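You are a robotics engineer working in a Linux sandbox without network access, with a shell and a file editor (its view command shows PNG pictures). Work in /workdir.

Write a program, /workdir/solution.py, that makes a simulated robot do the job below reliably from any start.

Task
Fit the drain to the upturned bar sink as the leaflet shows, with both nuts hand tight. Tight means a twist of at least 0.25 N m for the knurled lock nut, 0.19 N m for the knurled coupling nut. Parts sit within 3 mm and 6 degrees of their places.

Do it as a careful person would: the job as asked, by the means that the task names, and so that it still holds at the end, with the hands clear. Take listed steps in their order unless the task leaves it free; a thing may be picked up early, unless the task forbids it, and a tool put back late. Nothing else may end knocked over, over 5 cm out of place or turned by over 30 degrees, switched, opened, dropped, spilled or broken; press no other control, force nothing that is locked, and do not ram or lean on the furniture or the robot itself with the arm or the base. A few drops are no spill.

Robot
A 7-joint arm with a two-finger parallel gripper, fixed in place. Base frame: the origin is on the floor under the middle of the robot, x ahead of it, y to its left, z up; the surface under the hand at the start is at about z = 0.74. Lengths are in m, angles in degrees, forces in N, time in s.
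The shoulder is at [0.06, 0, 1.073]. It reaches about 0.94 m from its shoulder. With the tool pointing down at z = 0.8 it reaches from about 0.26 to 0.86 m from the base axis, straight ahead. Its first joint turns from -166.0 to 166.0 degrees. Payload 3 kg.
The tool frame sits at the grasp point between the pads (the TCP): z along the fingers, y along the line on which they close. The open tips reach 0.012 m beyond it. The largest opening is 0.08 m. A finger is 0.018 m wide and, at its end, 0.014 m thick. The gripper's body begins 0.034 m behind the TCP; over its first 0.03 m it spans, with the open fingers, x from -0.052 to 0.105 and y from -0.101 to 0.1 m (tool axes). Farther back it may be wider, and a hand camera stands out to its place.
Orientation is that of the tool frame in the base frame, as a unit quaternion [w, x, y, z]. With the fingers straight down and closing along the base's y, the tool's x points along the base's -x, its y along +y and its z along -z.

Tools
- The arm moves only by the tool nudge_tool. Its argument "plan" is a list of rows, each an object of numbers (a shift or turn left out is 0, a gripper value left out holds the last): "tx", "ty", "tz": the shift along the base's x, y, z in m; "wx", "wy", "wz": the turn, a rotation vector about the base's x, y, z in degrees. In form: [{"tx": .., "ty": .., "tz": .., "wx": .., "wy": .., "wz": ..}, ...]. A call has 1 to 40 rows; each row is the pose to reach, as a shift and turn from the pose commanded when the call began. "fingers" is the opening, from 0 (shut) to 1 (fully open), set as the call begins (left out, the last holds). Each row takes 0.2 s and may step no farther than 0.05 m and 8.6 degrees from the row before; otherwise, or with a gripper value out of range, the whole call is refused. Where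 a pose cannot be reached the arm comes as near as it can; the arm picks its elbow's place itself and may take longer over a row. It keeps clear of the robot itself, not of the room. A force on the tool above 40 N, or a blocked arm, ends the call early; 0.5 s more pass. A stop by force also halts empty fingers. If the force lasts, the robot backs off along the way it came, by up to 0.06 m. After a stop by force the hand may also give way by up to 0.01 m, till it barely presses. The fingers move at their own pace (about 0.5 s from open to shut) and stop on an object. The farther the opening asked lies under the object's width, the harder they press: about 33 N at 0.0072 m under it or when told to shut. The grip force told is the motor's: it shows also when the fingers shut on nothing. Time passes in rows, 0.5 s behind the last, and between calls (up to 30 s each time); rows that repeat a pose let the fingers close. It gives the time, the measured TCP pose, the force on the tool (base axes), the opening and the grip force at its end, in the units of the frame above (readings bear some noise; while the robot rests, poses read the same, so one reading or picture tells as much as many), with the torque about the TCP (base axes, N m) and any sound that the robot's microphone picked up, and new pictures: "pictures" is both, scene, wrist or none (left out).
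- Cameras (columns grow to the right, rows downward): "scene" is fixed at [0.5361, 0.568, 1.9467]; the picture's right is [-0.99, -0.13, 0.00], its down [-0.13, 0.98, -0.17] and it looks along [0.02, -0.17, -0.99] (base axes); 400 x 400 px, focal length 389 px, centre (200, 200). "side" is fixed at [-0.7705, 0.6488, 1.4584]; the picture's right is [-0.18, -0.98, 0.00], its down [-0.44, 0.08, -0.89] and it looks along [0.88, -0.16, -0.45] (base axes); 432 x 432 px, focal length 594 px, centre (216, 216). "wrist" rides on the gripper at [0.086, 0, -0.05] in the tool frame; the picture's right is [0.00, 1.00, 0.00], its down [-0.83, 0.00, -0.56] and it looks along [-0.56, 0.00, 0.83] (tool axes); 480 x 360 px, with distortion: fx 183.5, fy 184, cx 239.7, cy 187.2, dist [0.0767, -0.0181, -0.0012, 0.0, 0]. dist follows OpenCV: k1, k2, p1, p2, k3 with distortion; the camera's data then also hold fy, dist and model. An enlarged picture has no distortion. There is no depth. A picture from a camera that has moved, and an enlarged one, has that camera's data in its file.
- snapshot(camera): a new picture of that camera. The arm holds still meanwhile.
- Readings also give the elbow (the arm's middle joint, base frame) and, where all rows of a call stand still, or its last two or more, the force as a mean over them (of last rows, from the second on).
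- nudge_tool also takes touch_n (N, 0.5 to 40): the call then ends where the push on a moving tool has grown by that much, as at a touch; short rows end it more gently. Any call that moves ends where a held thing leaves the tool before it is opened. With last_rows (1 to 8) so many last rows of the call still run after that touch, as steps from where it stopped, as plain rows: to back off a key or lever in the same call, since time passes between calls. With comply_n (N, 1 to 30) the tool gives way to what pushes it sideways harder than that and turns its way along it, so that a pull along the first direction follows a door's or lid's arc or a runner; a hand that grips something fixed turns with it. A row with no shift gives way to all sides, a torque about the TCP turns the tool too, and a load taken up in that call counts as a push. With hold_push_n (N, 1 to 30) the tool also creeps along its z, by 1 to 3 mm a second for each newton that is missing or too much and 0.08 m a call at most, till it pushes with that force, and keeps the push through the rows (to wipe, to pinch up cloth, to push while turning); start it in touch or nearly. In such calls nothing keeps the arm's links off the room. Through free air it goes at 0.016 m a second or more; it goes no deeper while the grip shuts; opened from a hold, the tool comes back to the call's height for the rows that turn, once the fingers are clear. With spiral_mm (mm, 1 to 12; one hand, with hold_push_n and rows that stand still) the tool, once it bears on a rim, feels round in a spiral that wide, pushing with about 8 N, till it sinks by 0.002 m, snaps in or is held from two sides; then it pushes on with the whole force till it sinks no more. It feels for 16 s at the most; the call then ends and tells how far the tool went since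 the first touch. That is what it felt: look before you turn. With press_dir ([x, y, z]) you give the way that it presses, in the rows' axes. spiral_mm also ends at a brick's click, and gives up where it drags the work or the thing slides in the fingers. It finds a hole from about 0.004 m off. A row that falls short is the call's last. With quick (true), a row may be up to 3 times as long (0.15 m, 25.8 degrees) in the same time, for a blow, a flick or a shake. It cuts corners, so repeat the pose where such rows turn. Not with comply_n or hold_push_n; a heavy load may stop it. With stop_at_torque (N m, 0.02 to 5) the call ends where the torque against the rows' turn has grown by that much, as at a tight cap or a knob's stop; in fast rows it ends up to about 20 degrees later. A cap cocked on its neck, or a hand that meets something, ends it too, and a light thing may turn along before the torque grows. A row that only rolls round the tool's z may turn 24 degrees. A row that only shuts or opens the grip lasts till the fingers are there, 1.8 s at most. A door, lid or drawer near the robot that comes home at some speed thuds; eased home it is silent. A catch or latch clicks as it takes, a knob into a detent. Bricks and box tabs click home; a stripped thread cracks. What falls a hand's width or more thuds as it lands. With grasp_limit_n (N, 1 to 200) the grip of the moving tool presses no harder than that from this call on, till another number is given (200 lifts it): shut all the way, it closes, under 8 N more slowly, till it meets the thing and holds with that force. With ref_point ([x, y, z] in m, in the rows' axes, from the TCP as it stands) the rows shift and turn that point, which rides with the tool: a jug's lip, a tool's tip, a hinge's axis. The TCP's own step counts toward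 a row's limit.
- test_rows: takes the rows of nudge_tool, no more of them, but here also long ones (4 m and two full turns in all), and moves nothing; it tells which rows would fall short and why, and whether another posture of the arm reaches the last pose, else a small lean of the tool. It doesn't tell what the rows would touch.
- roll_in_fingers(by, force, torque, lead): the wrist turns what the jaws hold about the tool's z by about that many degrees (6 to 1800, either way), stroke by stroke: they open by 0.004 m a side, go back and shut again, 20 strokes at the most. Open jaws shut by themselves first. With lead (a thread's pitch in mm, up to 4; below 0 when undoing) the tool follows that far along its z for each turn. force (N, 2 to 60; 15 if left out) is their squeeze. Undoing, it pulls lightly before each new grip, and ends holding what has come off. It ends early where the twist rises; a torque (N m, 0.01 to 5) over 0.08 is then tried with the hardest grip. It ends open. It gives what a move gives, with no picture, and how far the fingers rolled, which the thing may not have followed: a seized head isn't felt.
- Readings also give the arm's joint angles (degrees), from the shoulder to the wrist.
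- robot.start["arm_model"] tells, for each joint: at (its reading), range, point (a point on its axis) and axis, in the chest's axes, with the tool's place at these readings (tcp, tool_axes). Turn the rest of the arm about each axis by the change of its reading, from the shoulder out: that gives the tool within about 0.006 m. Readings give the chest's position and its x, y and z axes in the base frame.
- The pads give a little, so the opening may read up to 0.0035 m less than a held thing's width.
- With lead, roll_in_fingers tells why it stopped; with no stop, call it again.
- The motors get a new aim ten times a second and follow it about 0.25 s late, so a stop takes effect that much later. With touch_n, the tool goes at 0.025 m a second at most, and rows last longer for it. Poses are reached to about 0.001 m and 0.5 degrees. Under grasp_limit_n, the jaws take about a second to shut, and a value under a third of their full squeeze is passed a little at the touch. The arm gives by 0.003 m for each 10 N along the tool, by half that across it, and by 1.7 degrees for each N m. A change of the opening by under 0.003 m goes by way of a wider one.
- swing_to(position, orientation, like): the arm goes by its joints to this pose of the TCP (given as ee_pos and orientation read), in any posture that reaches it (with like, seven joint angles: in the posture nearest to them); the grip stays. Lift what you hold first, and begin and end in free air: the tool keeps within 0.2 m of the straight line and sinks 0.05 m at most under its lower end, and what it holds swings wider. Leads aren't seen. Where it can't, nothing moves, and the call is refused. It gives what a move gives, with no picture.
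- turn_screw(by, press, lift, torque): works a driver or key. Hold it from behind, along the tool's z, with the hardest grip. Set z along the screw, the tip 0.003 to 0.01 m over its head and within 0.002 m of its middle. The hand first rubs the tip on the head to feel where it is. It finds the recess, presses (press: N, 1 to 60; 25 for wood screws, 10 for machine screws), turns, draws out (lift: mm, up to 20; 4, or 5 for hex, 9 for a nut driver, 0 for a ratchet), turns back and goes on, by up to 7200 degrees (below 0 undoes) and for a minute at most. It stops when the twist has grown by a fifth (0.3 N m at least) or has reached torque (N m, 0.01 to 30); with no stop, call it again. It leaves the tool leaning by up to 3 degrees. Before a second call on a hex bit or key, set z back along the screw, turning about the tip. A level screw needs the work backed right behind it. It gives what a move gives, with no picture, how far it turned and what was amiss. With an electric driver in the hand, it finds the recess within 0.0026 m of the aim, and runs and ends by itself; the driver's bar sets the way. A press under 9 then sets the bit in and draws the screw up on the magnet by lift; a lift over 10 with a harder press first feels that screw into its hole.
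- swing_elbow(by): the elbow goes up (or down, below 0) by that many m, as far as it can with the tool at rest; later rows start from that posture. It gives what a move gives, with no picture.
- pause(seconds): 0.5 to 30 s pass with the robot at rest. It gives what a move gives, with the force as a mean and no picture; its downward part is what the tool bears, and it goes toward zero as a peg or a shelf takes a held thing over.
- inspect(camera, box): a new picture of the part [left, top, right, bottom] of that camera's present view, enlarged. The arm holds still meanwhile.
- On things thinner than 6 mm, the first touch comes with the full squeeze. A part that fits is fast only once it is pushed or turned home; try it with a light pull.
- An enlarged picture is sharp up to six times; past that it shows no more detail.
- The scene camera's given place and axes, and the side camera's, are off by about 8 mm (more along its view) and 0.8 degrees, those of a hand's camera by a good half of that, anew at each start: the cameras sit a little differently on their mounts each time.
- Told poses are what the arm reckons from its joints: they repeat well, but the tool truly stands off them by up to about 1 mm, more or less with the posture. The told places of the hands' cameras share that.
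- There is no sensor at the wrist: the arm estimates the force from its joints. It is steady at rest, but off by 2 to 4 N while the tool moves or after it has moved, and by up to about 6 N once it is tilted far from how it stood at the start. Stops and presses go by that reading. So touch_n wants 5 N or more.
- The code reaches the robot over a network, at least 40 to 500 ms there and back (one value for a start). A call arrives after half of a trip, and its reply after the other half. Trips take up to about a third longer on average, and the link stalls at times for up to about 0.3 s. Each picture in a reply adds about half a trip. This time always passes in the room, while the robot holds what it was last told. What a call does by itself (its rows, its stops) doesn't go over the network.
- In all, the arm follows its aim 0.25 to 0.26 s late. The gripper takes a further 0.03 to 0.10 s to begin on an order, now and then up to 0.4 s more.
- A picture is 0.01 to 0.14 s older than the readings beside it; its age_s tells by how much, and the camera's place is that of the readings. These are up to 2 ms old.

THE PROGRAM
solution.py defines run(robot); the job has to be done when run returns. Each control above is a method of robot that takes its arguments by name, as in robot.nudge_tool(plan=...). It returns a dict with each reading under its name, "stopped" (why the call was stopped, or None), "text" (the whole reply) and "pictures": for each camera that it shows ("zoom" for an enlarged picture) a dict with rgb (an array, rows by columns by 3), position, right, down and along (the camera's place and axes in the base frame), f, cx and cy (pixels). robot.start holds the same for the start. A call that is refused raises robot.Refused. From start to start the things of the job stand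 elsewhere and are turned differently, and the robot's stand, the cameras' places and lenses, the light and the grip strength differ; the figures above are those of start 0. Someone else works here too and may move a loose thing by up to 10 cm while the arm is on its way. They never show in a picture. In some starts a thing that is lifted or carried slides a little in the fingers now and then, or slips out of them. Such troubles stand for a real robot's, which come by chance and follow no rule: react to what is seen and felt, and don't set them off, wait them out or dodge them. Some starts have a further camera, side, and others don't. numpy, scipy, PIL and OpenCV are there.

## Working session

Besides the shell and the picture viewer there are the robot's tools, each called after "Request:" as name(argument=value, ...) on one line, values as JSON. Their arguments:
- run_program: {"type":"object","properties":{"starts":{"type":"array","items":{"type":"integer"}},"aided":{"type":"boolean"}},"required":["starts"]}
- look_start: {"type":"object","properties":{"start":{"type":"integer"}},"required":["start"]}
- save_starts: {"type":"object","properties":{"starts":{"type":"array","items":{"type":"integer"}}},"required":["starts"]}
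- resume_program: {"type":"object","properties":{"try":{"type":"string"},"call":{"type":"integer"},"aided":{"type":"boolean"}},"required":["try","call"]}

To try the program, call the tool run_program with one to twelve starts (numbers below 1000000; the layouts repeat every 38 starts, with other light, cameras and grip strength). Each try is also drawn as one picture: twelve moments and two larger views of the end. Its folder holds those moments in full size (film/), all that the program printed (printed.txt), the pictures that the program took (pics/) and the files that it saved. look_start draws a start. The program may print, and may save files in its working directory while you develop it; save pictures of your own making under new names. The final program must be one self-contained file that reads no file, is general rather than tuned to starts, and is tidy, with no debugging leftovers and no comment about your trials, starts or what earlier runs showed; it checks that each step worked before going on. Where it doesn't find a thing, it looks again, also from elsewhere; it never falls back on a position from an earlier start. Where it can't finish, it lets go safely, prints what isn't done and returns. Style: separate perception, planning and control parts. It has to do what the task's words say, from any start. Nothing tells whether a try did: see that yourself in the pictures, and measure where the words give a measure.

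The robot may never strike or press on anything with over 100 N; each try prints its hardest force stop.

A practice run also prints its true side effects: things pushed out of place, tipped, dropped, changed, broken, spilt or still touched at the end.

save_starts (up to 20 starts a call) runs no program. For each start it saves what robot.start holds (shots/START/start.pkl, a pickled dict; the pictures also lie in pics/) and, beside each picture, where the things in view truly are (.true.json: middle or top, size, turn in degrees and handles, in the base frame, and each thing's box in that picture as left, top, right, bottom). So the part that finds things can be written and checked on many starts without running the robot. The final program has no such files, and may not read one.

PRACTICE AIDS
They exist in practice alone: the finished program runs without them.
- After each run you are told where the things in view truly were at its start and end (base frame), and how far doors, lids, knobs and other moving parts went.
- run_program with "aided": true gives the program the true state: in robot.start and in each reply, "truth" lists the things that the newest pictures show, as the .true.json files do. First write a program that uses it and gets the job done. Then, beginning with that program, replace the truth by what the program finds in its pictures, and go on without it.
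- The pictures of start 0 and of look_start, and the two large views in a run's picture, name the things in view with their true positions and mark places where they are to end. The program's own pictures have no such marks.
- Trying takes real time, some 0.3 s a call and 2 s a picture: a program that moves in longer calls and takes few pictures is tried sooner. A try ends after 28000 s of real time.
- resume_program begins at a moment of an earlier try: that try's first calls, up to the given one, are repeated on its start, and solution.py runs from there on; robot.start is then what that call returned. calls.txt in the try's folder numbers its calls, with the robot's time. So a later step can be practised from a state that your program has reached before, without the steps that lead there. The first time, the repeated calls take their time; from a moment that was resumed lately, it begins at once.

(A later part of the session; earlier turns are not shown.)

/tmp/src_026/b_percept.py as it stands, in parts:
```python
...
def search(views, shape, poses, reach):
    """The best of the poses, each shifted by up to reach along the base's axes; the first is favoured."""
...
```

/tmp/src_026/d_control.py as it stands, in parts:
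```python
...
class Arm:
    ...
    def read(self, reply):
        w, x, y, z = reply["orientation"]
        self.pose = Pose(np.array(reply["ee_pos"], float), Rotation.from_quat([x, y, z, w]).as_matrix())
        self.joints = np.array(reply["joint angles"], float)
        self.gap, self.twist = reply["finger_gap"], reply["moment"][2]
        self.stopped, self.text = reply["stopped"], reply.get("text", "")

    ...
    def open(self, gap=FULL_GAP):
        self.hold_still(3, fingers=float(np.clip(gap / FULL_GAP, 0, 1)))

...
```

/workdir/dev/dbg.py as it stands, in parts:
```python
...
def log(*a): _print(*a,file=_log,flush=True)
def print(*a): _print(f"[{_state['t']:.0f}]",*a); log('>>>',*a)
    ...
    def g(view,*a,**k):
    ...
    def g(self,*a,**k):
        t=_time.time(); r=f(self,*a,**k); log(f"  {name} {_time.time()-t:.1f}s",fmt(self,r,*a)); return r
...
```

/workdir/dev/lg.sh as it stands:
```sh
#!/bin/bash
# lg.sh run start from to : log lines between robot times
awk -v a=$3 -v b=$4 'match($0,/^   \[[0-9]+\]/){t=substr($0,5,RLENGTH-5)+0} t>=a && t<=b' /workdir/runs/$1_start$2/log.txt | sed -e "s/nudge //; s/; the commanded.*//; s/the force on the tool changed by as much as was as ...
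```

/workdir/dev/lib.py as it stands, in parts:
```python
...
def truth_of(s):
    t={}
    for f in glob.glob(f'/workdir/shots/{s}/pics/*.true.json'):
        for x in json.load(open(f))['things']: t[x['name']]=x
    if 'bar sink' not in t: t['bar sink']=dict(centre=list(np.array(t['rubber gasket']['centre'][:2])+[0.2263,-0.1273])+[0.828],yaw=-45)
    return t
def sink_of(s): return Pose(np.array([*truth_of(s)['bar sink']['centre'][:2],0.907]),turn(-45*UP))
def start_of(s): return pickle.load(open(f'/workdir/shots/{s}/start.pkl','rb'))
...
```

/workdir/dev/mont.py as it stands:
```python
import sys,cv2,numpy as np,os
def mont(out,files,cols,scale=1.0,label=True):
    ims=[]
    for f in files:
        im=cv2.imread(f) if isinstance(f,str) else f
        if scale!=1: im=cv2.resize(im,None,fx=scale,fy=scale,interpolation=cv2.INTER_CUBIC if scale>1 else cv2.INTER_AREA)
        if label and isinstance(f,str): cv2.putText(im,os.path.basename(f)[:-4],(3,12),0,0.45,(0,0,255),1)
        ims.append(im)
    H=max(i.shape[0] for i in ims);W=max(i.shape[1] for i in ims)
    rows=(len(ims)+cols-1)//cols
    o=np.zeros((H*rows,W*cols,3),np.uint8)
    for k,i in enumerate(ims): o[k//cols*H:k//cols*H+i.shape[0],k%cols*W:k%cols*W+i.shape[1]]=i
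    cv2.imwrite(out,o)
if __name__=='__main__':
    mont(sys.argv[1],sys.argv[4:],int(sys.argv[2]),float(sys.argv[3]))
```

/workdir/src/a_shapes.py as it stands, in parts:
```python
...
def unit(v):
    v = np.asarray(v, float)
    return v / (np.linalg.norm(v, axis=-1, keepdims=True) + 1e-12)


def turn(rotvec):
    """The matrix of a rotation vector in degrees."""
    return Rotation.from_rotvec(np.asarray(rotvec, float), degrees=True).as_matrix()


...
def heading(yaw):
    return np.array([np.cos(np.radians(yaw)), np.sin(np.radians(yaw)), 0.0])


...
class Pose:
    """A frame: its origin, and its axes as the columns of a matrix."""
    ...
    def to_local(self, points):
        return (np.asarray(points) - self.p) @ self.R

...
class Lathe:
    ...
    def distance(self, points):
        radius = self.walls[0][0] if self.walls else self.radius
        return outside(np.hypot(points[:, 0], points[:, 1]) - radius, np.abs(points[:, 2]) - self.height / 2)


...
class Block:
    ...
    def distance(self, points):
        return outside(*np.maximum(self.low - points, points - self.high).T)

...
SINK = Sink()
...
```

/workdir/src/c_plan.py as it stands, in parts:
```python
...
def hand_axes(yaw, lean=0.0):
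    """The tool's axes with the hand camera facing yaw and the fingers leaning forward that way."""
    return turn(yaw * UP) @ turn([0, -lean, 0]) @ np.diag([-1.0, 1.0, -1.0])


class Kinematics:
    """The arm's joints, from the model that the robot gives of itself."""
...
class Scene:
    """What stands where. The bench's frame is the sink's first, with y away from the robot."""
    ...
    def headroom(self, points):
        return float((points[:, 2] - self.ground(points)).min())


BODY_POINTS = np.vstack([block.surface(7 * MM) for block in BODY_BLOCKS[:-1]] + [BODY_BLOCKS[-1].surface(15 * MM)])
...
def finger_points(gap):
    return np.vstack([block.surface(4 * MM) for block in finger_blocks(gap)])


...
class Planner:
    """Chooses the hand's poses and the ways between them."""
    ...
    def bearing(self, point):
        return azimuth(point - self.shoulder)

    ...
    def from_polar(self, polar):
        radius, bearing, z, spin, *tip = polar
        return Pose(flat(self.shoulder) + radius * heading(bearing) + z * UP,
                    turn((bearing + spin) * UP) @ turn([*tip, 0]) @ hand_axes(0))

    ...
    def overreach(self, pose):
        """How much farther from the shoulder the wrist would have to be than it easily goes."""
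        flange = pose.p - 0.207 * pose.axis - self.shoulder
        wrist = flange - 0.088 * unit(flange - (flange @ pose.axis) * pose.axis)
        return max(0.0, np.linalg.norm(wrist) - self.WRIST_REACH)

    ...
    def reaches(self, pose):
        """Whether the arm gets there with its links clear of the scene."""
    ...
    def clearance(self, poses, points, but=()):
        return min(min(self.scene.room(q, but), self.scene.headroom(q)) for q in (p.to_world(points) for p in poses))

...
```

```bash
cd /workdir && dev/lg.sh 029 1 132 200 220
```

```text
   [132] n3 {fingers: 1.0} p[463.3 562.4 942.5] F[ 0.6  0.6 -1.6] Mz-0.03 g79.9/0.0
  #26 check_sink 0.1s scale 3.2: bar sink fit 0.68 col 1.00 p[462.1 561.6 908.2] tilt 0.0 err[-0.9 -0.4  1.2] ttilt 0
  #27 look_at_seat 0.2s scale 5.6: fibre friction ring fit 0.71 col 1.00 p[462.8 561.6 864.4] tilt 0.5 err[-1.2 -0.4  1.4] ttilt 0
>>> The fibre friction ring is in its place.
   [135] n12  p[381.3 728.1 939.3] F[ 1.2  0.  -1.4] Mz0.1 g79.9/0.1
  spot 0.5s sc 1.1 ure ring 0.64/1.0 [429.2 802.9 753.4] T0
  spot 0.2s sc 1.1 ling nut 0.40/0.7 [424.8 798.9 757.8] T1
  spot 0.3s sc 1.1 n holder 0.36/1.0 [433.8 801.1 753. ] T5; n holder 0.35/1.0 [421.8 801.7 753.2] T15; n holder 0.33/1.0 [428.7 808.6 753.2] T13
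  #28 confirm 0.4s scale 4.0: pressure ring fit 0.57 col 1.00 p[429.7 803.2 752.8] tilt 0.4 err[ 0.7  0.2 -0.2] ttilt 0
  scan 5.5s SCAN lock nut 0.53; ure ring 0.57
  grasp 1.4s polar [881.7  65.3 767.1 184.8   4.3  34.9] open 68 body 6
   [145] n23  p[392.  733.1 905.6] F[ 0.9  0.2 -1.4] Mz-0.04 g79.9/0.1
   [149] n15  p[429.  800.9 864.2] F[-0.2 -0.3 -1. ] Mz0.0 g79.9/0.1
   [153] n17 {touch_n: 10} p[429.3 800.9 796.1] F[-1.3 -2.1  0.5] Mz0.08 g79.9/0.0
  #29 confirm 0.4s scale 3.7: pressure ring fit 0.62 col 1.00 p[427.9 801.7 754.6] tilt 0.7 err[-1.1 -1.3  1.6] ttilt 0
  grasp 2.0s polar [880.4  65.3 768.9 185.2   4.2  34.2] open 68 body 6
   [156] n3 {touch_n: 10} p[427.9 800.4 798.3] F[-1.1 -1.5  0.4] Mz-0.22 g79.9/0.1
   [158] n3 {fingers: 0.85} p[427.9 800.4 798.2] F[-0.8 -1.3  0.6] Mz-0.13 g68.4/0.0
   [160] n7 {touch_n: 6} p[430.8 803.9 785.2] F[-2.  -0.7  0.6] Mz-0.13 g68.4/0.1 j3 20 the wrist leant on something, up to 38 N | hardest press of base, trunk or arm so far: 33 N | stopped in row 7: the arm was blocked 
>>> The pressure ring: the fingers met something on the way down.
   [161] n3 {fingers: 0.93} p[429.7 803.9 785.6] F[-1.8  0.3  0.8] Mz-0.13 g74.3/0.0 j3 20 the wrist leant on something, up to 8 N | hardest press of base, trunk or arm so far: 33 N
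   [164] n7 {touch_n: 20} p[430.7 803.  824.3] F[ 0.1 -0.8 -1.2] Mz-0.15 g74.3/0.0 j3 20 the wrist leant on something, up to 7 N | hardest press of base, trunk or arm so far: 33 N
   [170] n27  p[404.8 717.4 940. ] F[ 1.1 -1.3 -2.1] Mz-0.16 g74.3/0.0 j3 7 hardest press of base, trunk or arm so far: 33 N
   [171] n3 {fingers: 1.0} p[404.7 717.4 940. ] F[ 1.4 -1.  -1.9] Mz-0.09 g79.9/0.1 j3 7 hardest press of base, trunk or arm so far: 33 N
  spot 0.5s sc 1.1 ure ring 0.58/0.8 [428.4 802.4 754.4] T0; ure ring 0.32/0.7 [421.4 798.7 754.6] T3
  spot 0.3s sc 1.1 n holder 0.40/0.9 [427.  802.2 753.1] T2; n holder 0.32/0.9 [429.  808.3 753. ] T0
  #30 confirm 0.8s scale 4.0: pressure ring fit 0.62 col 1.00 p[428.4 802.9 753.8] tilt 0.4 err[-0.6 -0.1  0.8] ttilt 0
  scan 7.5s SCAN lock nut 0.53; ure ring 0.62
  grasp 2.2s polar [881.3  65.3 768.1 185.2   4.3  34.8] open 68 body 6
   [181] n25  p[427.4 801.1 864.6] F[ 0.  -0.1 -1.5] Mz0.12 g79.9/0.0 j3 22 hardest press of base, trunk or arm so far: 33 N
   [185] n17 {touch_n: 10} p[427.7 801.  797.7] F[-0.6 -1.8 -2.1] Mz-0.02 g79.9/0.0 j3 21 hardest press of base, trunk or arm so far: 33 N
  #31 confirm 0.4s scale 3.7: pressure ring fit 0.64 col 1.00 p[427.8 801.8 754.7] tilt 0.6 err[-1.2 -1.2  1.7] ttilt 0
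  grasp 1.8s polar [880.5  65.4 769.  185.2   4.2  34.3] open 68 body 6
   [189] n3 {touch_n: 10} p[427.6 800.  798.1] F[-1.9 -0.6 -2.4] Mz-0.11 g79.9/0.1 j3 21 hardest press of base, trunk or arm so far: 33 N
   [190] n3 {fingers: 0.85} p[427.6 800.  798.1] F[-2.2 -0.4 -2.4] Mz-0.13 g68.0/0.1 j3 21 hardest press of base, trunk or arm so far: 33 N
   [192] n7 {touch_n: 6} p[430.  804.2 785.7] F[ 0.9 -1.2 -0.9] Mz-0.03 g68.0/0.0 j3 21 the wrist leant on something, up to 44 N | hardest press of base, trunk or arm so far: 33 N | stopped in row 7: the arm was blocked
>>> The pressure ring: the fingers met something on the way down.
   [194] n3 {fingers: 0.925} p[430.1 804.4 786.4] F[ 0.2 -0.6 -0.7] Mz-0.03 g74.0/0.0 j3 21 the wrist leant on something, up to 13 N | hardest press of base, trunk or arm so far: 33 N
   [196] n7 {touch_n: 20} p[431.  803.2 824.5] F[ 0.3 -2.7 -1.3] Mz0.0 g74.0/0.0 j3 21 the wrist leant on something, up to 10 N | hardest press of base, trunk or arm so far: 33 N
```

```bash
cd /workdir && for s in 33 22 24; do echo == $s; grep "TWIST\|>>>" runs/029_start$s/log.txt | cut -c1-120; done; grep "turn_home" runs/029_start24/log.txt | cut -c1-150 | head -40
```

```text
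== 33
>>> The rubber gasket: it slipped out of the fingers.
>>> The rubber gasket is in its place.
>>> The fibre friction ring is in its place.
>>> The pressure ring is in its place.
>>> The knurled lock nut: it slipped out of the fingers.
>>> The knurled lock nut is in its place.
  try_twist 85.0s TWIST 0.01 at 48 yaw [-155.0, -45.0]
  try_twist 45.6s TWIST 0.33 at 15 yaw [10.0, -45.0]
  try_twist 40.0s TWIST 0.14 at 18 yaw [-20.0, -45.0]
  try_twist 41.6s TWIST 0.20 at 18 yaw [-22.0, -46.0]
  try_twist 51.6s TWIST 0.20 at 21 yaw [-24.0, -46.0]
  try_twist 54.9s TWIST 0.34 at 24 yaw [-26.0, -47.0]
>>> The knurled lock nut is tight: it held 0.33 N m.
>>> The flanged washer is in its place.
>>> The chrome tailpiece: it slipped out of the fingers.
>>> The chrome tailpiece is in its place.
>>> The knurled coupling nut is in its place.
  try_twist 83.0s TWIST -0.02 at 48 yaw [-97.0, -48.0]
  try_twist 73.1s TWIST 0.26 at 42 yaw [146.0, -48.0]
  try_twist 69.7s TWIST 0.12 at 42 yaw [117.0, -48.0]
  try_twist 53.8s TWIST 0.09 at 42 yaw [116.0, -49.0]
  try_twist 61.1s TWIST 0.26 at 42 yaw [115.0, -50.0]
>>> The knurled coupling nut is tight: it held 0.26 N m.
== 22
>>> The rubber gasket is in its place.
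>>> The fibre friction ring is in its place.
>>> The pressure ring is in its place.
>>> The knurled lock nut is in its place.
  try_twist 71.9s TWIST 0.25 at 27 yaw [110.0, -45.0]
  try_twist 66.7s TWIST 0.51 at 30 yaw [27.0, -45.0]
  try_twist 68.7s TWIST 0.48 at 36 yaw [23.0, -46.0]
>>> The knurled lock nut is tight: it held 0.49 N m.
>>> The flanged washer is in its place.
>>> The chrome tailpiece is in its place.
>>> The knurled coupling nut is in its place.
  try_twist 59.9s TWIST 0.53 at 24 yaw [166.0, -49.0]
  try_twist 97.6s TWIST 0.30 at 48 yaw [165.0, -51.0]
>>> The knurled coupling nut is tight: it held 0.41 N m.
== 24
>>> The rubber gasket is in its place.
>>> The fibre friction ring is in its place.
>>> The pressure ring is in its place.
>>> The knurled lock nut is in its place.
  try_twist 98.4s TWIST -0.03 at 48 yaw [-94.0, -45.0]
  try_twist 77.8s TWIST 0.23 at 39 yaw [73.0, -45.0]
  try_twist 43.9s TWIST 0.41 at 12 yaw [41.0, -46.0]
  try_twist 41.3s TWIST 0.28 at 15 yaw [38.0, -47.0]
  try_twist 40.6s TWIST 0.36 at 15 yaw [36.0, -48.0]
>>> The knurled lock nut is tight: it held 0.38 N m.
>>> The flanged washer is in its place.
>>> The chrome tailpiece is in its place.
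>>> The knurled coupling nut is in its place.
  try_twist 70.3s TWIST 0.16 at 42 yaw [-141.0, -49.0]
  try_twist 74.1s TWIST 0.17 at 42 yaw [-147.0, -50.0]
  try_twist 75.1s TWIST 0.32 at 42 yaw [-148.0, -51.0]
  try_twist 79.7s TWIST 0.24 at 42 yaw [-149.0, -53.0]
>>> The knurled coupling nut is tight: it held 0.28 N m.
  #47 turn_home 0.1s scale 5.4: knurled lock nut fit 0.67 col 1.00 p[498.3 456.7 886.4] tilt 0.0 err[-0.7  0.7  0.4] ttilt 0
  #48 turn_home 0.1s scale 5.4: knurled lock nut fit 0.63 col 1.00 p[498.4 456.4 885.6] tilt 0.1 err[-0.6  0.4 -0.4] ttilt 0
  #49 turn_home 0.1s scale 5.4: knurled lock nut fit 0.69 col 1.00 p[498.3 456.9 884.7] tilt 0.1 err[-0.7  0.9 -0.3] ttilt 0
  #50 turn_home 0.1s scale 5.4: knurled lock nut fit 0.69 col 1.00 p[498.2 456.6 883.9] tilt 0.2 err[-0.8  0.6 -0.1] ttilt 0
  #51 turn_home 0.1s scale 5.4: knurled lock nut fit 0.66 col 1.00 p[498.3 456.8 883. ] tilt 0.0 err[-0.7  0.8 -0. ] ttilt 0
  #52 turn_home 0.1s scale 5.4: knurled lock nut fit 0.65 col 1.00 p[498.3 456.7 882. ] tilt 0.1 err[-0.7  0.7 -0. ] ttilt 0
  #53 turn_home 0.1s scale 5.4: knurled lock nut fit 0.65 col 1.00 p[498.4 457.1 881.2] tilt 0.1 err[-0.6  1.1  0.2] ttilt 0
  #54 turn_home 0.1s scale 5.4: knurled lock nut fit 0.66 col 1.00 p[498.6 456.9 879.8] tilt 0.1 err[-0.4  0.9 -0.2] ttilt 0
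  #55 turn_home 0.3s scale 5.4: knurled lock nut fit 0.67 col 1.00 p[498.2 457.6 879.8] tilt 0.1 err[-0.8  0.6 -0.2] ttilt 0
  #56 turn_home 0.1s scale 5.4: knurled lock nut fit 0.65 col 1.00 p[497.3 457.9 879.7] tilt 0.1 err[-0.7  0.9 -0.3] ttilt 0
  #57 turn_home 0.1s scale 5.4: knurled lock nut fit 0.65 col 1.00 p[497.1 457.8 879.9] tilt 0.1 err[ 0.1  0.8 -0.1] ttilt 0
  #83 turn_home 0.1s scale 5.0: knurled coupling nut fit 0.68 col 0.94 p[496.2 456.9 915.2] tilt 1.0 err[-0.8 -0.1  0.2] ttilt 0
  #84 turn_home 0.1s scale 4.9: knurled coupling nut fit 0.65 col 0.89 p[496.6 456.7 914.3] tilt 2.0 err[-0.4 -0.3 -0.7] ttilt 0
  #85 turn_home 0.1s scale 5.0: knurled coupling nut fit 0.70 col 0.88 p[496.5 457.2 914.7] tilt 0.7 err[-0.5  0.2  0.7] ttilt 0
  #86 turn_home 0.1s scale 5.0: knurled coupling nut fit 0.67 col 0.76 p[496.6 457.3 913.4] tilt 2.4 err[-0.4  0.3 -0.6] ttilt 0
  #87 turn_home 0.1s scale 4.9: knurled coupling nut fit 0.70 col 0.85 p[496.6 457.3 913.1] tilt 2.7 err[-0.4  0.3  0.1] ttilt 0
  #88 turn_home 0.1s scale 4.9: knurled coupling nut fit 0.70 col 0.78 p[496.7 457.7 911.8] tilt 0.7 err[ 0.7  0.7 -1.2] ttilt 0
  #89 turn_home 0.1s scale 5.0: knurled coupling nut fit 0.63 col 0.95 p[496.5 457.4 913.1] tilt 0.4 err[ 0.5 -0.6  1.1] ttilt 0
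  #90 turn_home 0.1s scale 4.9: knurled coupling nut fit 0.68 col 0.83 p[497.6 458.1 911.8] tilt 6.7 err[ 1.6  0.1 -0.2] ttilt 0
  #91 turn_home 0.1s scale 5.0: knurled coupling nut fit 0.69 col 0.90 p[496.2 457.6 911.8] tilt 0.9 err[ 0.2 -0.4 -0.2] ttilt 0
  #92 turn_home 0.1s scale 4.9: knurled coupling nut fit 0.69 col 0.80 p[496.6 457.5 910.8] tilt 2.1 err[ 0.6 -0.5 -0.2] ttilt 0
  #93 turn_home 0.1s scale 4.9: knurled coupling nut fit 0.71 col 0.87 p[496.9 457.6 910.2] tilt 1.0 err[ 0.9 -0.4 -0.8] ttilt 0
  #94 turn_home 0.1s scale 5.0: knurled coupling nut fit 0.71 col 0.84 p[496.8 457.7 909.9] tilt 0.8 err[ 0.8 -0.3 -0.1] ttilt 0
  #95 turn_home 0.1s scale 5.0: knurled coupling nut fit 0.70 col 0.81 p[496.9 457.9 909.2] tilt 1.6 err[ 0.9 -0.1 -0.8] ttilt 0
  #96 turn_home 0.2s scale 5.0: knurled coupling nut fit 0.72 col 0.84 p[496.6 458.  908.4] tilt 0.8 err[ 0.6 -0.  -0.6] ttilt 0
  #97 turn_home 0.2s scale 5.0: knurled coupling nut fit 0.65 col 0.96 p[496.2 457.7 909.6] tilt 1.1 err[ 0.2 -0.3  0.6] ttilt 0
  #98 turn_home 0.1s scale 5.1: knurled coupling nut fit 0.70 col 0.90 p[496.1 457.8 909.4] tilt 0.3 err[ 0.1 -0.2  0.4] ttilt 0
  #99 turn_home 0.1s scale 4.9: knurled coupling nut fit 0.74 col 0.77 p[496.6 457.8 907.4] tilt 2.1 err[ 0.6 -0.2 -0.6] ttilt 0
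  #100 turn_home 0.1s scale 5.0: knurled coupling nut fit 0.69 col 0.86 p[496.1 457.6 908.1] tilt 1.3 err[ 0.1 -0.4  0.1] ttilt 0
  #101 turn_home 0.1s scale 4.9: knurled coupling nut fit 0.71 col 0.87 p[496.6 457.6 907.3] tilt 1.8 err[ 0.6 -0.4  0.3] ttilt 0
  #102 turn_home 0.1s scale 4.9: knurled coupling nut fit 0.68 col 0.85 p[495.5 458.1 906.8] tilt 1.7 err[ 0.5  0.1 -0.2] ttilt 0
  #103 turn_home 0.1s scale 5.1: knurled coupling nut fit 0.59 col 0.92 p[493.6 457.9 907.7] tilt 0.5 err[-0.4 -0.1  0.7] ttilt 0
  #104 turn_home 0.1s scale 4.9: knurled coupling nut fit 0.59 col 0.96 p[492.9 458.9 907.3] tilt 1.0 err[-0.1 -0.1  0.3] ttilt 0
```

```bash
cd /workdir && cat > dev/t12.py <<'EOF'
from lib import *
import time
s=1
st=start_of(s); T=truth_of(s); K=Kinematics(st); sc=Scene(sink_of(s)); P=Planner(K,sc)
c=np.array(T['pressure ring']['centre']); b=P.bearing(c)
def wrist(pose):
    flange = pose.p - 0.207 * pose.axis - P.shoulder
    return P.shoulder+flange - 0.088 * unit(flange - (flange @ pose.axis) * pose.axis)
def wroom(pose):
    w=np.array([wrist(pose),pose.p-0.207*pose.axis]); return min(SINK.BOWL.distance(sc.sink.to_local(w)).min(),sc.headroom(w))
h=P.from_polar([0.8804,65.3,0.785,185.2,4.2,34.2]); print('blocked case',wroom(h))
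for gap in (0.0,0.04,0.08):
  out=[]
  F=finger_points(gap)
  for spin in range(-110,200,10):
    for lean in range(-60,25,5):
      for roll in range(-35,36,5) if gap==0 else (-4,0,4):
        for side in ((0,) if gap==0 else (-1,1)):
          yaw=b+spin; R=turn(roll*heading(yaw))@hand_axes(yaw,lean)
          tip=np.array([0,side*(gap/2+0.007),0.012]); inn=0.004 if gap==0 else 0.009
          p=c-inn*heading(b)-R@tip; p[2]=0.749+(0.003 if gap==0 else 0.0015)-(F@R.T)[:,2].min()
          h=Pose(p,R); o=P.overreach(h)
          if o<0.005:
            w=wroom(h)
            if w>0.06:
              bd=P.clearance([h],BODY_POINTS)
              if bd>0.002: out.append((spin,lean,roll,side,round(float(o*1000),1),round(bd*1000,1),round(float(w*1000)),P.reaches(h)))
  print(gap,len(out))
  for o in sorted(out,key=lambda o:-min(o[5],(o[6]-60)/1.5,12-2*o[4]))[:12]: print(o)
EOF
cd dev && time python3 t12.py
```

```text
blocked case 0.056739647696005265
0.0 6
(180, -30, 15, 0, 3.5, 10.4, 72, True)
(180, -30, 10, 0, 2.9, 4.0, 65, True)
(180, -30, 20, 0, 4.4, 5.4, 78, True)
(170, -35, 20, 0, 4.2, 2.7, 82, True)
(180, -35, 20, 0, 0.0, 2.7, 61, True)
(190, -30, 20, 0, 0.0, 5.4, 61, True)
0.04 14
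(150, -50, 0, 1, 1.7, 11.6, 75, True)
(150, -45, -4, 1, 1.4, 9.1, 71, True)
(160, -40, 4, 1, 1.1, 6.8, 77, True)
(190, -25, 4, 1, 2.6, 16.8, 78, True)
(150, -55, 4, 1, 0.9, 6.3, 79, True)
(150, -55, 0, 1, 0.0, 6.0, 70, True)
(160, -45, 4, 1, 0.0, 5.7, 67, True)
(150, -50, 4, 1, 3.7, 13.4, 84, True)
(150, -50, -4, 1, 0.0, 9.2, 66, True)
(160, -40, 0, 1, 0.0, 3.8, 68, True)
(190, -25, 0, 1, 4.4, 15.4, 73, True)
(170, -35, 4, 1, 0.0, 2.4, 71, True)
0.08 33
(180, -30, 4, 1, 0.0, 15.9, 86, True)
(190, -25, 4, 1, 0.0, 22.5, 89, True)
(160, -50, 4, 1, 0.3, 14.8, 77, True)
(170, -40, 4, 1, 0.0, 19.8, 76, True)
(190, -30, 4, 1, 0.0, 13.0, 74, True)
(180, -30, 0, 1, 0.0, 9.3, 78, True)
(170, -35, 0, 1, 1.6, 16.3, 79, True)
(190, -25, 0, 1, 1.6, 17.1, 83, True)
(170, -35, -4, 1, 0.0, 10.5, 73, True)
(180, -35, 4, 1, 0.0, 11.8, 73, True)
(190, -25, -4, 1, 2.2, 15.2, 81, True)
(170, -35, 4, 1, 2.3, 21.8, 88, True)
real	0m1.682s
user	0m1.662s
sys	0m0.081s
```

```bash
cd /workdir && tail -qn1 runs/029_start*/log.txt runs/026_start*/log.txt; nproc; uptime; dev/lg.sh 029 33 1255 1345 130 | head -120
```

```text
real time 502.7700026035309
real time 1670.746913433075
real time 1847.720382452011
real time 2185.1256301403046
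real time 160.05156826972961
real time 1086.9998400211334
real time 826.5912773609161
real time 941.1635911464691
2
 01:52:46 up  5:59,  0 users,  load average: 0.05, 0.02, 0.00
   [1255] n2  p[494.1 529.3 910.8] F[0.  0.9 2.6] Mz0.1 g47.0/25.0
   [1256] n2  p[494.5 529.6 910.6] F[ 1.4 -0.4  2.8] Mz-0.09 g46.7/24.9
   [1257] n2  p[495.7 529.4 910.9] F[3.8 1.8 1.1] Mz0.09 g46.4/23.8
   [1258] n2  p[496.2 529.3 910.9] F[4.1 0.5 1.8] Mz0.64 g46.1/23.2
   [1259] n2  p[497.  528.7 911.1] F[ 4.2 -0.2  4.9] Mz0.17 g46.4/24.9
   [1260] n2  p[496.2 529.1 910.8] F[ 4.8 -0.7  1.5] Mz0.21 g46.7/25.1
   [1261] n1  p[496.1 529.2 910.8] F[6.6 2.9 1.8] Mz-0.21 g46.7/24.7
   [1262] n1  p[496.  529.2 910.9] F[6.2 2.6 2.7] Mz-0.23 g46.7/24.7
   [1262] n1  p[495.9 529.2 910.9] F[5.  3.7 1.4] Mz-0.3 g46.7/24.9
   [1263] n1  p[495.9 529.2 910.9] F[3.7 0.3 3.1] Mz-0.18 g46.7/24.5
   [1264] n1  p[495.9 529.2 910.9] F[1.3 1.1 3.5] Mz-0.21 g46.7/24.3
   [1265] n1  p[495.9 529.3 910.9] F[1.8 0.3 1.9] Mz-0.07 g46.7/24.7
   [1266] n1  p[495.9 529.3 910.8] F[1.6 0.5 3.3] Mz-0.11 g46.7/25.0
   [1267] n1  p[495.9 529.3 910.8] F[1.9 0.5 2.6] Mz-0.1 g46.7/25.4
   [1267] n1  p[495.9 529.3 910.8] F[ 0.3 -1.3  3.5] Mz0.0 g46.7/25.1
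   [1268] n1  p[495.9 529.3 910.8] F[4.6 1.4 1.7] Mz-0.24 g46.7/25.1
   [1270] n3 {fingers: 0.755} p[494.6 531.3 910.9] F[0.6 3.3 2.6] Mz-0.3 g60.8/0.1
   [1271] n1  p[494.6 531.3 910.9] F[0.7 3.2 2.4] Mz-0.27 g60.8/0.2
   [1272] n1  p[494.6 531.3 910.9] F[1.  3.  2.4] Mz-0.28 g60.8/0.0
   [1272] n1  p[494.6 531.3 910.9] F[1.1 3.2 2.6] Mz-0.31 g60.8/0.0
  try_twist 69.7s TWIST 0.12 at 42 yaw [117.0, -48.0]
   [1276] n12  p[494.3 527.8 910.7] F[0.3 3.9 1.9] Mz-0.39 g60.8/0.0
  #135 turn_home 0.1s scale 5.3: knurled coupling nut fit 0.55 col 0.65 p[495.4 529.3 908.7] tilt 0.2 err[-0.6  0.3  1.7] ttilt 0
   [1277] n3  p[494.1 528.1 911.2] F[-0.9  4.5  1.6] Mz-0.51 g60.8/0.1
   [1280] n8 {fingers: 0.0, N: 15.0} p[494.  528.3 911.3] F[-1.  4.  2.] Mz-0.55 g46.7/14.3
   [1284] n14  p[495.3 530.3 911.1] F[ 1.4 -3.   2.8] Mz-0.11 g46.7/14.6
   [1286] n3 {fingers: 0.755} p[495.2 530.2 911. ] F[2.8 3.8 2.5] Mz-0.5 g60.8/0.0
   [1289] n12  p[494.4 528.  911.1] F[0.1 3.5 0.5] Mz-0.21 g60.8/0.1
   [1291] n8 {fingers: 0.0, N: 33.0} p[494.3 528.3 911.2] F[-0.9  4.1  0. ] Mz-0.34 g46.7/25.1
   [1292] n2  p[495.1 528.5 911.3] F[0.1 1.4 0.7] Mz-0.09 g46.4/24.6
   [1293] n2  p[494.2 528.5 911.4] F[-1.3  0.7  1.2] Mz0.22 g46.1/24.1
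   [1294] n2  p[494.9 528.8 911. ] F[-0.2  2.3  3. ] Mz0.18 g46.4/24.0
   [1295] n2  p[495.3 528.9 911. ] F[2.8 1.6 1.5] Mz0.3 g46.7/25.2
   [1296] n2  p[495.2 529.  910.9] F[0.2 0.  1.1] Mz0.13 g47.0/24.9
   [1298] n2  p[495.7 528.8 910.9] F[3.1 1.1 1.6] Mz0.34 g47.4/24.9
   [1298] n2  p[495.8 528.8 910.9] F[3.1 0.6 1.4] Mz0.17 g47.4/25.1
   [1300] n2  p[495.7 528.8 910.9] F[4.2 2.8 2.4] Mz-0.05 g47.4/24.5
   [1301] n2  p[494.5 529.1 911.2] F[1.7 0.1 1.8] Mz-0.01 g47.0/25.3
   [1302] n2  p[495.3 529.  911. ] F[ 3.7 -0.8  2.2] Mz-0.21 g46.7/25.2
   [1303] n2  p[496.4 528.8 911.2] F[ 2.9 -0.4  2. ] Mz-0.24 g46.4/24.1
   [1304] n2  p[496.7 528.6 911.2] F[6.2 0.6 3. ] Mz-0.18 g46.1/23.6
   [1305] n2  p[496.1 528.8 911.2] F[ 0.3 -3.2  3.6] Mz0.73 g46.4/24.3
   [1306] n2  p[496.1 528.8 911.2] F[ 3.8 -0.7  1.8] Mz0.26 g46.7/24.9
   [1307] n1  p[496.  528.8 911.2] F[ 3.5 -0.7  1.6] Mz0.21 g46.7/25.5
   [1308] n1  p[495.9 528.9 911.2] F[4.6 1.1 1.9] Mz-0.21 g46.7/25.3
   [1308] n1  p[495.9 528.9 911.2] F[5.  1.9 2.1] Mz-0.23 g46.7/24.8
   [1309] n1  p[495.9 528.9 911.2] F[5.6 0.2 2.3] Mz-0.31 g46.7/24.8
   [1310] n1  p[495.9 528.9 911.2] F[5.6 1.8 2.1] Mz-0.48 g46.7/25.1
   [1311] n1  p[495.9 528.9 911.2] F[3.3 1.5 0.4] Mz-0.35 g46.7/24.9
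   [1312] n1  p[495.8 529.2 911.2] F[2.7 0.3 1.6] Mz-0.26 g46.7/25.5
   [1312] n1  p[495.8 529.2 911.2] F[2.9 0.2 2.4] Mz-0.25 g46.7/25.2
   [1313] n1  p[495.8 529.2 911.2] F[ 1.8 -0.2  1.8] Mz-0.09 g46.7/25.3
   [1314] n1  p[495.8 529.2 911.2] F[ 0.9 -2.   3. ] Mz-0.11 g46.7/24.8
   [1316] n3 {fingers: 0.755} p[495.8 529.2 911.1] F[0.7 2.9 1.6] Mz-0.26 g60.8/0.1
   [1317] n1  p[495.8 529.2 911.2] F[0.7 3.1 1.5] Mz-0.25 g60.8/0.1
   [1318] n1  p[495.8 529.2 911.2] F[0.7 3.8 1.6] Mz-0.32 g60.8/0.1
   [1319] n1  p[495.8 529.2 911.2] F[0.6 3.6 1.6] Mz-0.33 g60.8/0.2
  try_twist 53.8s TWIST 0.09 at 42 yaw [116.0, -49.0]
   [1322] n12  p[494.4 528.1 911.2] F[-2.   3.5  1.9] Mz-0.35 g60.8/0.1
  #136 turn_home 0.1s scale 5.3: knurled coupling nut fit 0.57 col 0.82 p[495.3 529.6 907.6] tilt 2.7 err[0.3 0.6 0.6] ttilt 0
   [1323] n3  p[492.9 530.2 911.3] F[-2.3  2.2  1.2] Mz-0.29 g60.8/0.0
   [1324] n3  p[492.5 528.7 910.7] F[-0.3  4.4  1.9] Mz-0.38 g60.8/0.0
   [1327] n8 {fingers: 0.0, N: 15.0} p[492.6 528.5 910.7] F[2.4 0.2 2.3] Mz-0.11 g47.0/15.4
   [1331] n14  p[492.6 533.4 910.5] F[-0.9  3.5  4.7] Mz-0.15 g46.7/15.2
   [1334] n3 {fingers: 0.755} p[492.6 533.3 910.5] F[1.6 3.3 1.8] Mz-0.33 g60.8/0.0
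   [1336] n12  p[492.2 528.2 910. ] F[-1.6  2.4  1. ] Mz-0.26 g60.8/0.2
   [1339] n8 {fingers: 0.0, N: 33.0} p[492.1 528.3 910. ] F[-1.9  2.8  2.4] Mz-0.37 g46.7/25.3
   [1340] n2  p[491.7 528.3 909.8] F[-2.3 -1.1  1.5] Mz-0.14 g46.4/23.8
   [1341] n2  p[492.7 528.7 910. ] F[-0.4  0.2  2.1] Mz-0.21 g46.1/23.4
   [1342] n2  p[493.5 528.9 909.9] F[1.6 0.9 1.5] Mz0.43 g46.4/24.3
   [1343] n2  p[492.4 529.  910. ] F[-0.2  1.   1.5] Mz0.31 g46.7/25.6
   [1344] n2  p[491.7 529.1 910. ] F[-1.1 -1.4  2.1] Mz0.09 g47.0/24.9
   [1345] n2  p[492.2 529.5 910. ] F[0.5 0.  1.1] Mz0.05 g47.4/25.2
```

```bash
cd /workdir && cat > dev/tw.py <<'EOF'
import re,sys,glob,numpy as np
for f in sorted(sum([glob.glob(f'/workdir/runs/{r}_start*/log.txt') for r in sys.argv[1:]],[])):
    L=open(f).read().split('\n'); print(f.split('/')[-2])
    for i,l in enumerate(L):
        if 'TWIST' in l:
            j=i
            while "'grasp_limit_n': 33" not in L[j]: j-=1
            R=[(int(re.search(r' n(\d+)',x).group(1)),float(re.search(r'Mz(-?[\d.]+)',x).group(1)),float(re.search(r' g([\d.]+)/([\d.]+)',x).group(2))) for x in L[j:i] if 'Mz' in x]
            steps=np.array([m for n,m,g in R[1:] if n==2]); op=np.mean([m for n,m,g in R[-3:]])
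            print('  ',l.split('TWIST')[1],f'F{R[0][2]:.0f} g0 {R[0][1]-op:5.2f} peak {steps.max()-op:5.2f} second {np.sort(steps)[-2]-op:5.2f} mean {steps.mean()-op:5.2f} |',' '.join(f'{int(round(100*(x-op))):d}' for x in steps))
        if 'is tight' in l: print('  ',l)
EOF
python3 dev/tw.py 026 029
```

```text
026_start1
026_start13
    0.43 at 15 yaw [-1.0, -51.0] F31 g0  0.40 peak  0.90 second  0.86 mean  0.63 | 42 21 72 90 86
    0.37 at 15 yaw [-2.0, -51.0] F32 g0  0.32 peak  0.73 second  0.62 mean  0.27 | 29 -5 -21 62 73
   >>> The knurled lock nut is tight: it held 0.40 N m.
    0.46 at 42 yaw [-142.0, -52.0] F32 g0 -0.39 peak  0.97 second  0.94 mean  0.28 | -18 -36 38 41 27 -12 31 26 35 16 24 39 94 97
    0.24 at 45 yaw [-143.0, -52.0] F31 g0 -0.20 peak  0.62 second  0.54 mean  0.29 | 22 -12 39 42 21 27 23 11 41 7 14 27 54 54 62
   >>> The knurled coupling nut is tight: it held 0.35 N m.
026_start32
    0.47 at 33 yaw [160.0, -48.0] F33 g0  0.27 peak  0.87 second  0.76 mean  0.42 | 76 63 53 51 33 28 5 2 -3 71 87
    0.35 at 36 yaw [156.0, -48.0] F33 g0 -0.04 peak  0.98 second  0.89 mean  0.54 | 98 81 67 63 62 43 29 30 11 5 60 89
   >>> The knurled lock nut is tight: it held 0.41 N m.
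    0.06 at 15 yaw [-144.0, -48.0] F33 g0 -0.19 peak  0.54 second  0.31 mean  0.23 | 31 10 8 10 54
    0.33 at 18 yaw [-148.0, -49.0] F33 g0  0.28 peak  0.90 second  0.87 mean  0.68 | 70 52 36 90 87 71
    0.29 at 18 yaw [-149.0, -50.0] F33 g0 -0.23 peak  0.80 second  0.48 mean  0.32 | 40 6 15 5 48 80
   >>> The knurled coupling nut is tight: it held 0.31 N m.
026_start5
    0.43 at 42 yaw [-142.0, -45.0] F30 g0 -0.03 peak  0.94 second  0.86 mean  0.57 | 62 73 94 80 65 50 73 51 54 15 20 9 77 86
    0.27 at 12 yaw [-149.0, -45.0] F30 g0 -0.05 peak  0.65 second  0.30 mean  0.24 | 10 -12 30 65
    0.42 at 15 yaw [-149.0, -45.0] F30 g0 -0.18 peak  0.90 second  0.81 mean  0.35 | -7 9 0 81 90
   >>> The knurled lock nut is tight: it held 0.42 N m.
    0.20 at 45 yaw [-126.0, -45.0] F30 g0 -0.35 peak  1.02 second  0.75 mean  0.51 | 0 13 102 69 53 43 40 46 71 37 16 62 73 75 72
    0.11 at 45 yaw [159.0, -45.0] F30 g0 -0.20 peak  0.76 second  0.63 mean  0.43 | 5 10 62 55 61 54 36 37 28 34 21 37 63 76 59
    0.32 at 15 yaw [158.0, -47.0] F31 g0 -0.10 peak  0.76 second  0.69 mean  0.57 | 35 39 76 69 66
    0.24 at 18 yaw [157.0, -47.0] F31 g0 -0.05 peak  0.85 second  0.81 mean  0.58 | 38 4 68 81 85 72
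   >>> The knurled coupling nut is tight: it held 0.28 N m.
029_start1
029_start22
    0.25 at 27 yaw [110.0, -45.0] F33 g0 -0.03 peak  0.72 second  0.58 mean  0.37 | 58 46 34 32 3 -2 33 72 58
    0.51 at 30 yaw [27.0, -45.0] F33 g0  0.25 peak  1.02 second  0.83 mean  0.56 | 78 67 65 48 52 31 14 12 83 102
    0.48 at 36 yaw [23.0, -46.0] F31 g0  0.21 peak  0.99 second  0.98 mean  0.57 | 99 90 70 79 50 50 38 15 6 30 59 98
   >>> The knurled lock nut is tight: it held 0.49 N m.
    0.53 at 24 yaw [166.0, -49.0] F33 g0 -0.03 peak  1.07 second  1.04 mean  0.68 | 54 78 36 55 42 104 107 73
    0.30 at 48 yaw [165.0, -51.0] F33 g0  0.49 peak  1.09 second  1.03 mean  0.65 | 98 79 74 32 66 31 103 109 86 79 44 61 54 47 36 41
   >>> The knurled coupling nut is tight: it held 0.41 N m.
029_start24
    -0.03 at 48 yaw [-94.0, -45.0] F22 g0  0.14 peak  0.13 second  0.12 mean  0.05 | 4 11 13 12 7 2 6 4 1 4 -1 -1 10 -7 5 2
    0.23 at 39 yaw [73.0, -45.0] F22 g0  0.11 peak  0.62 second  0.58 mean  0.30 | 62 48 54 32 40 25 28 18 9 -20 -4 45 58
    0.41 at 12 yaw [41.0, -46.0] F22 g0 -0.10 peak  0.68 second  0.59 mean  0.27 | -4 -17 59 68
    0.28 at 15 yaw [38.0, -47.0] F22 g0 -0.04 peak  0.57 second  0.50 mean  0.26 | 24 -3 1 57 50
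    0.36 at 15 yaw [36.0, -48.0] F22 g0 -0.05 peak  0.55 second  0.38 mean  0.25 | 14 9 9 38 55
   >>> The knurled lock nut is tight: it held 0.38 N m.
    0.16 at 42 yaw [-141.0, -49.0] F22 g0 -0.01 peak  0.60 second  0.58 mean  0.37 | 17 48 40 51 39 42 30 42 28 5 35 30 60 58
    0.17 at 42 yaw [-147.0, -50.0] F22 g0 -0.18 peak  0.59 second  0.55 mean  0.22 | 0 36 2 13 35 23 13 14 12 -22 10 59 52 55
    0.32 at 42 yaw [-148.0, -51.0] F22 g0 -0.03 peak  0.70 second  0.60 mean  0.40 | 15 30 57 45 46 34 36 36 37 22 20 60 70 55
    0.24 at 42 yaw [-149.0, -53.0] F22 g0 -0.17 peak  0.73 second  0.39 mean  0.30 | 13 7 33 21 36 39 36 27 30 38 16 17 73 36
   >>> The knurled coupling nut is tight: it held 0.28 N m.
029_start33
    0.01 at 48 yaw [-155.0, -45.0] F24 g0  0.11 peak  0.20 second  0.17 mean  0.06 | 6 17 20 3 4 0 -9 11 9 10 6 5 14 1 6 -10
    0.33 at 15 yaw [10.0, -45.0] F25 g0  0.03 peak  0.67 second  0.66 mean  0.41 | 16 4 67 52 66
    0.14 at 18 yaw [-20.0, -45.0] F25 g0  0.05 peak  0.62 second  0.50 mean  0.33 | 26 11 3 50 46 62
    0.20 at 18 yaw [-22.0, -46.0] F26 g0 -0.01 peak  0.53 second  0.45 mean  0.17 | 40 4 -12 -30 45 53
    0.20 at 21 yaw [-24.0, -46.0] F25 g0  0.10 peak  0.58 second  0.48 mean  0.24 | 30 23 15 -3 -3 58 48
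    0.34 at 24 yaw [-26.0, -47.0] F25 g0  0.07 peak  0.66 second  0.54 mean  0.38 | 28 47 37 16 8 52 66 54
   >>> The knurled lock nut is tight: it held 0.33 N m.
    -0.02 at 48 yaw [-97.0, -48.0] F25 g0 -0.22 peak  0.32 second  0.07 mean -0.02 | -19 -20 -13 1 -4 7 32 2 -11 0 -2 3 6 -8 -11 5
    0.26 at 42 yaw [146.0, -48.0] F24 g0  0.08 peak  0.90 second  0.80 mean  0.51 | 34 40 90 72 60 72 25 48 41 22 25 52 80 45
    0.12 at 42 yaw [117.0, -48.0] F25 g0 -0.03 peak  0.93 second  0.52 mean  0.40 | 11 34 52 50 47 19 47 20 39 20 38 93 46 50
    0.09 at 42 yaw [116.0, -49.0] F25 g0 -0.04 peak  1.03 second  0.64 mean  0.41 | 21 52 48 60 43 64 47 25 29 9 6 12 103 56
    0.26 at 42 yaw [115.0, -50.0] F25 g0  0.07 peak  0.87 second  0.76 mean  0.52 | 30 23 87 75 53 49 52 65 41 57 35 36 76 44
   >>> The knurled coupling nut is tight: it held 0.26 N m.
```

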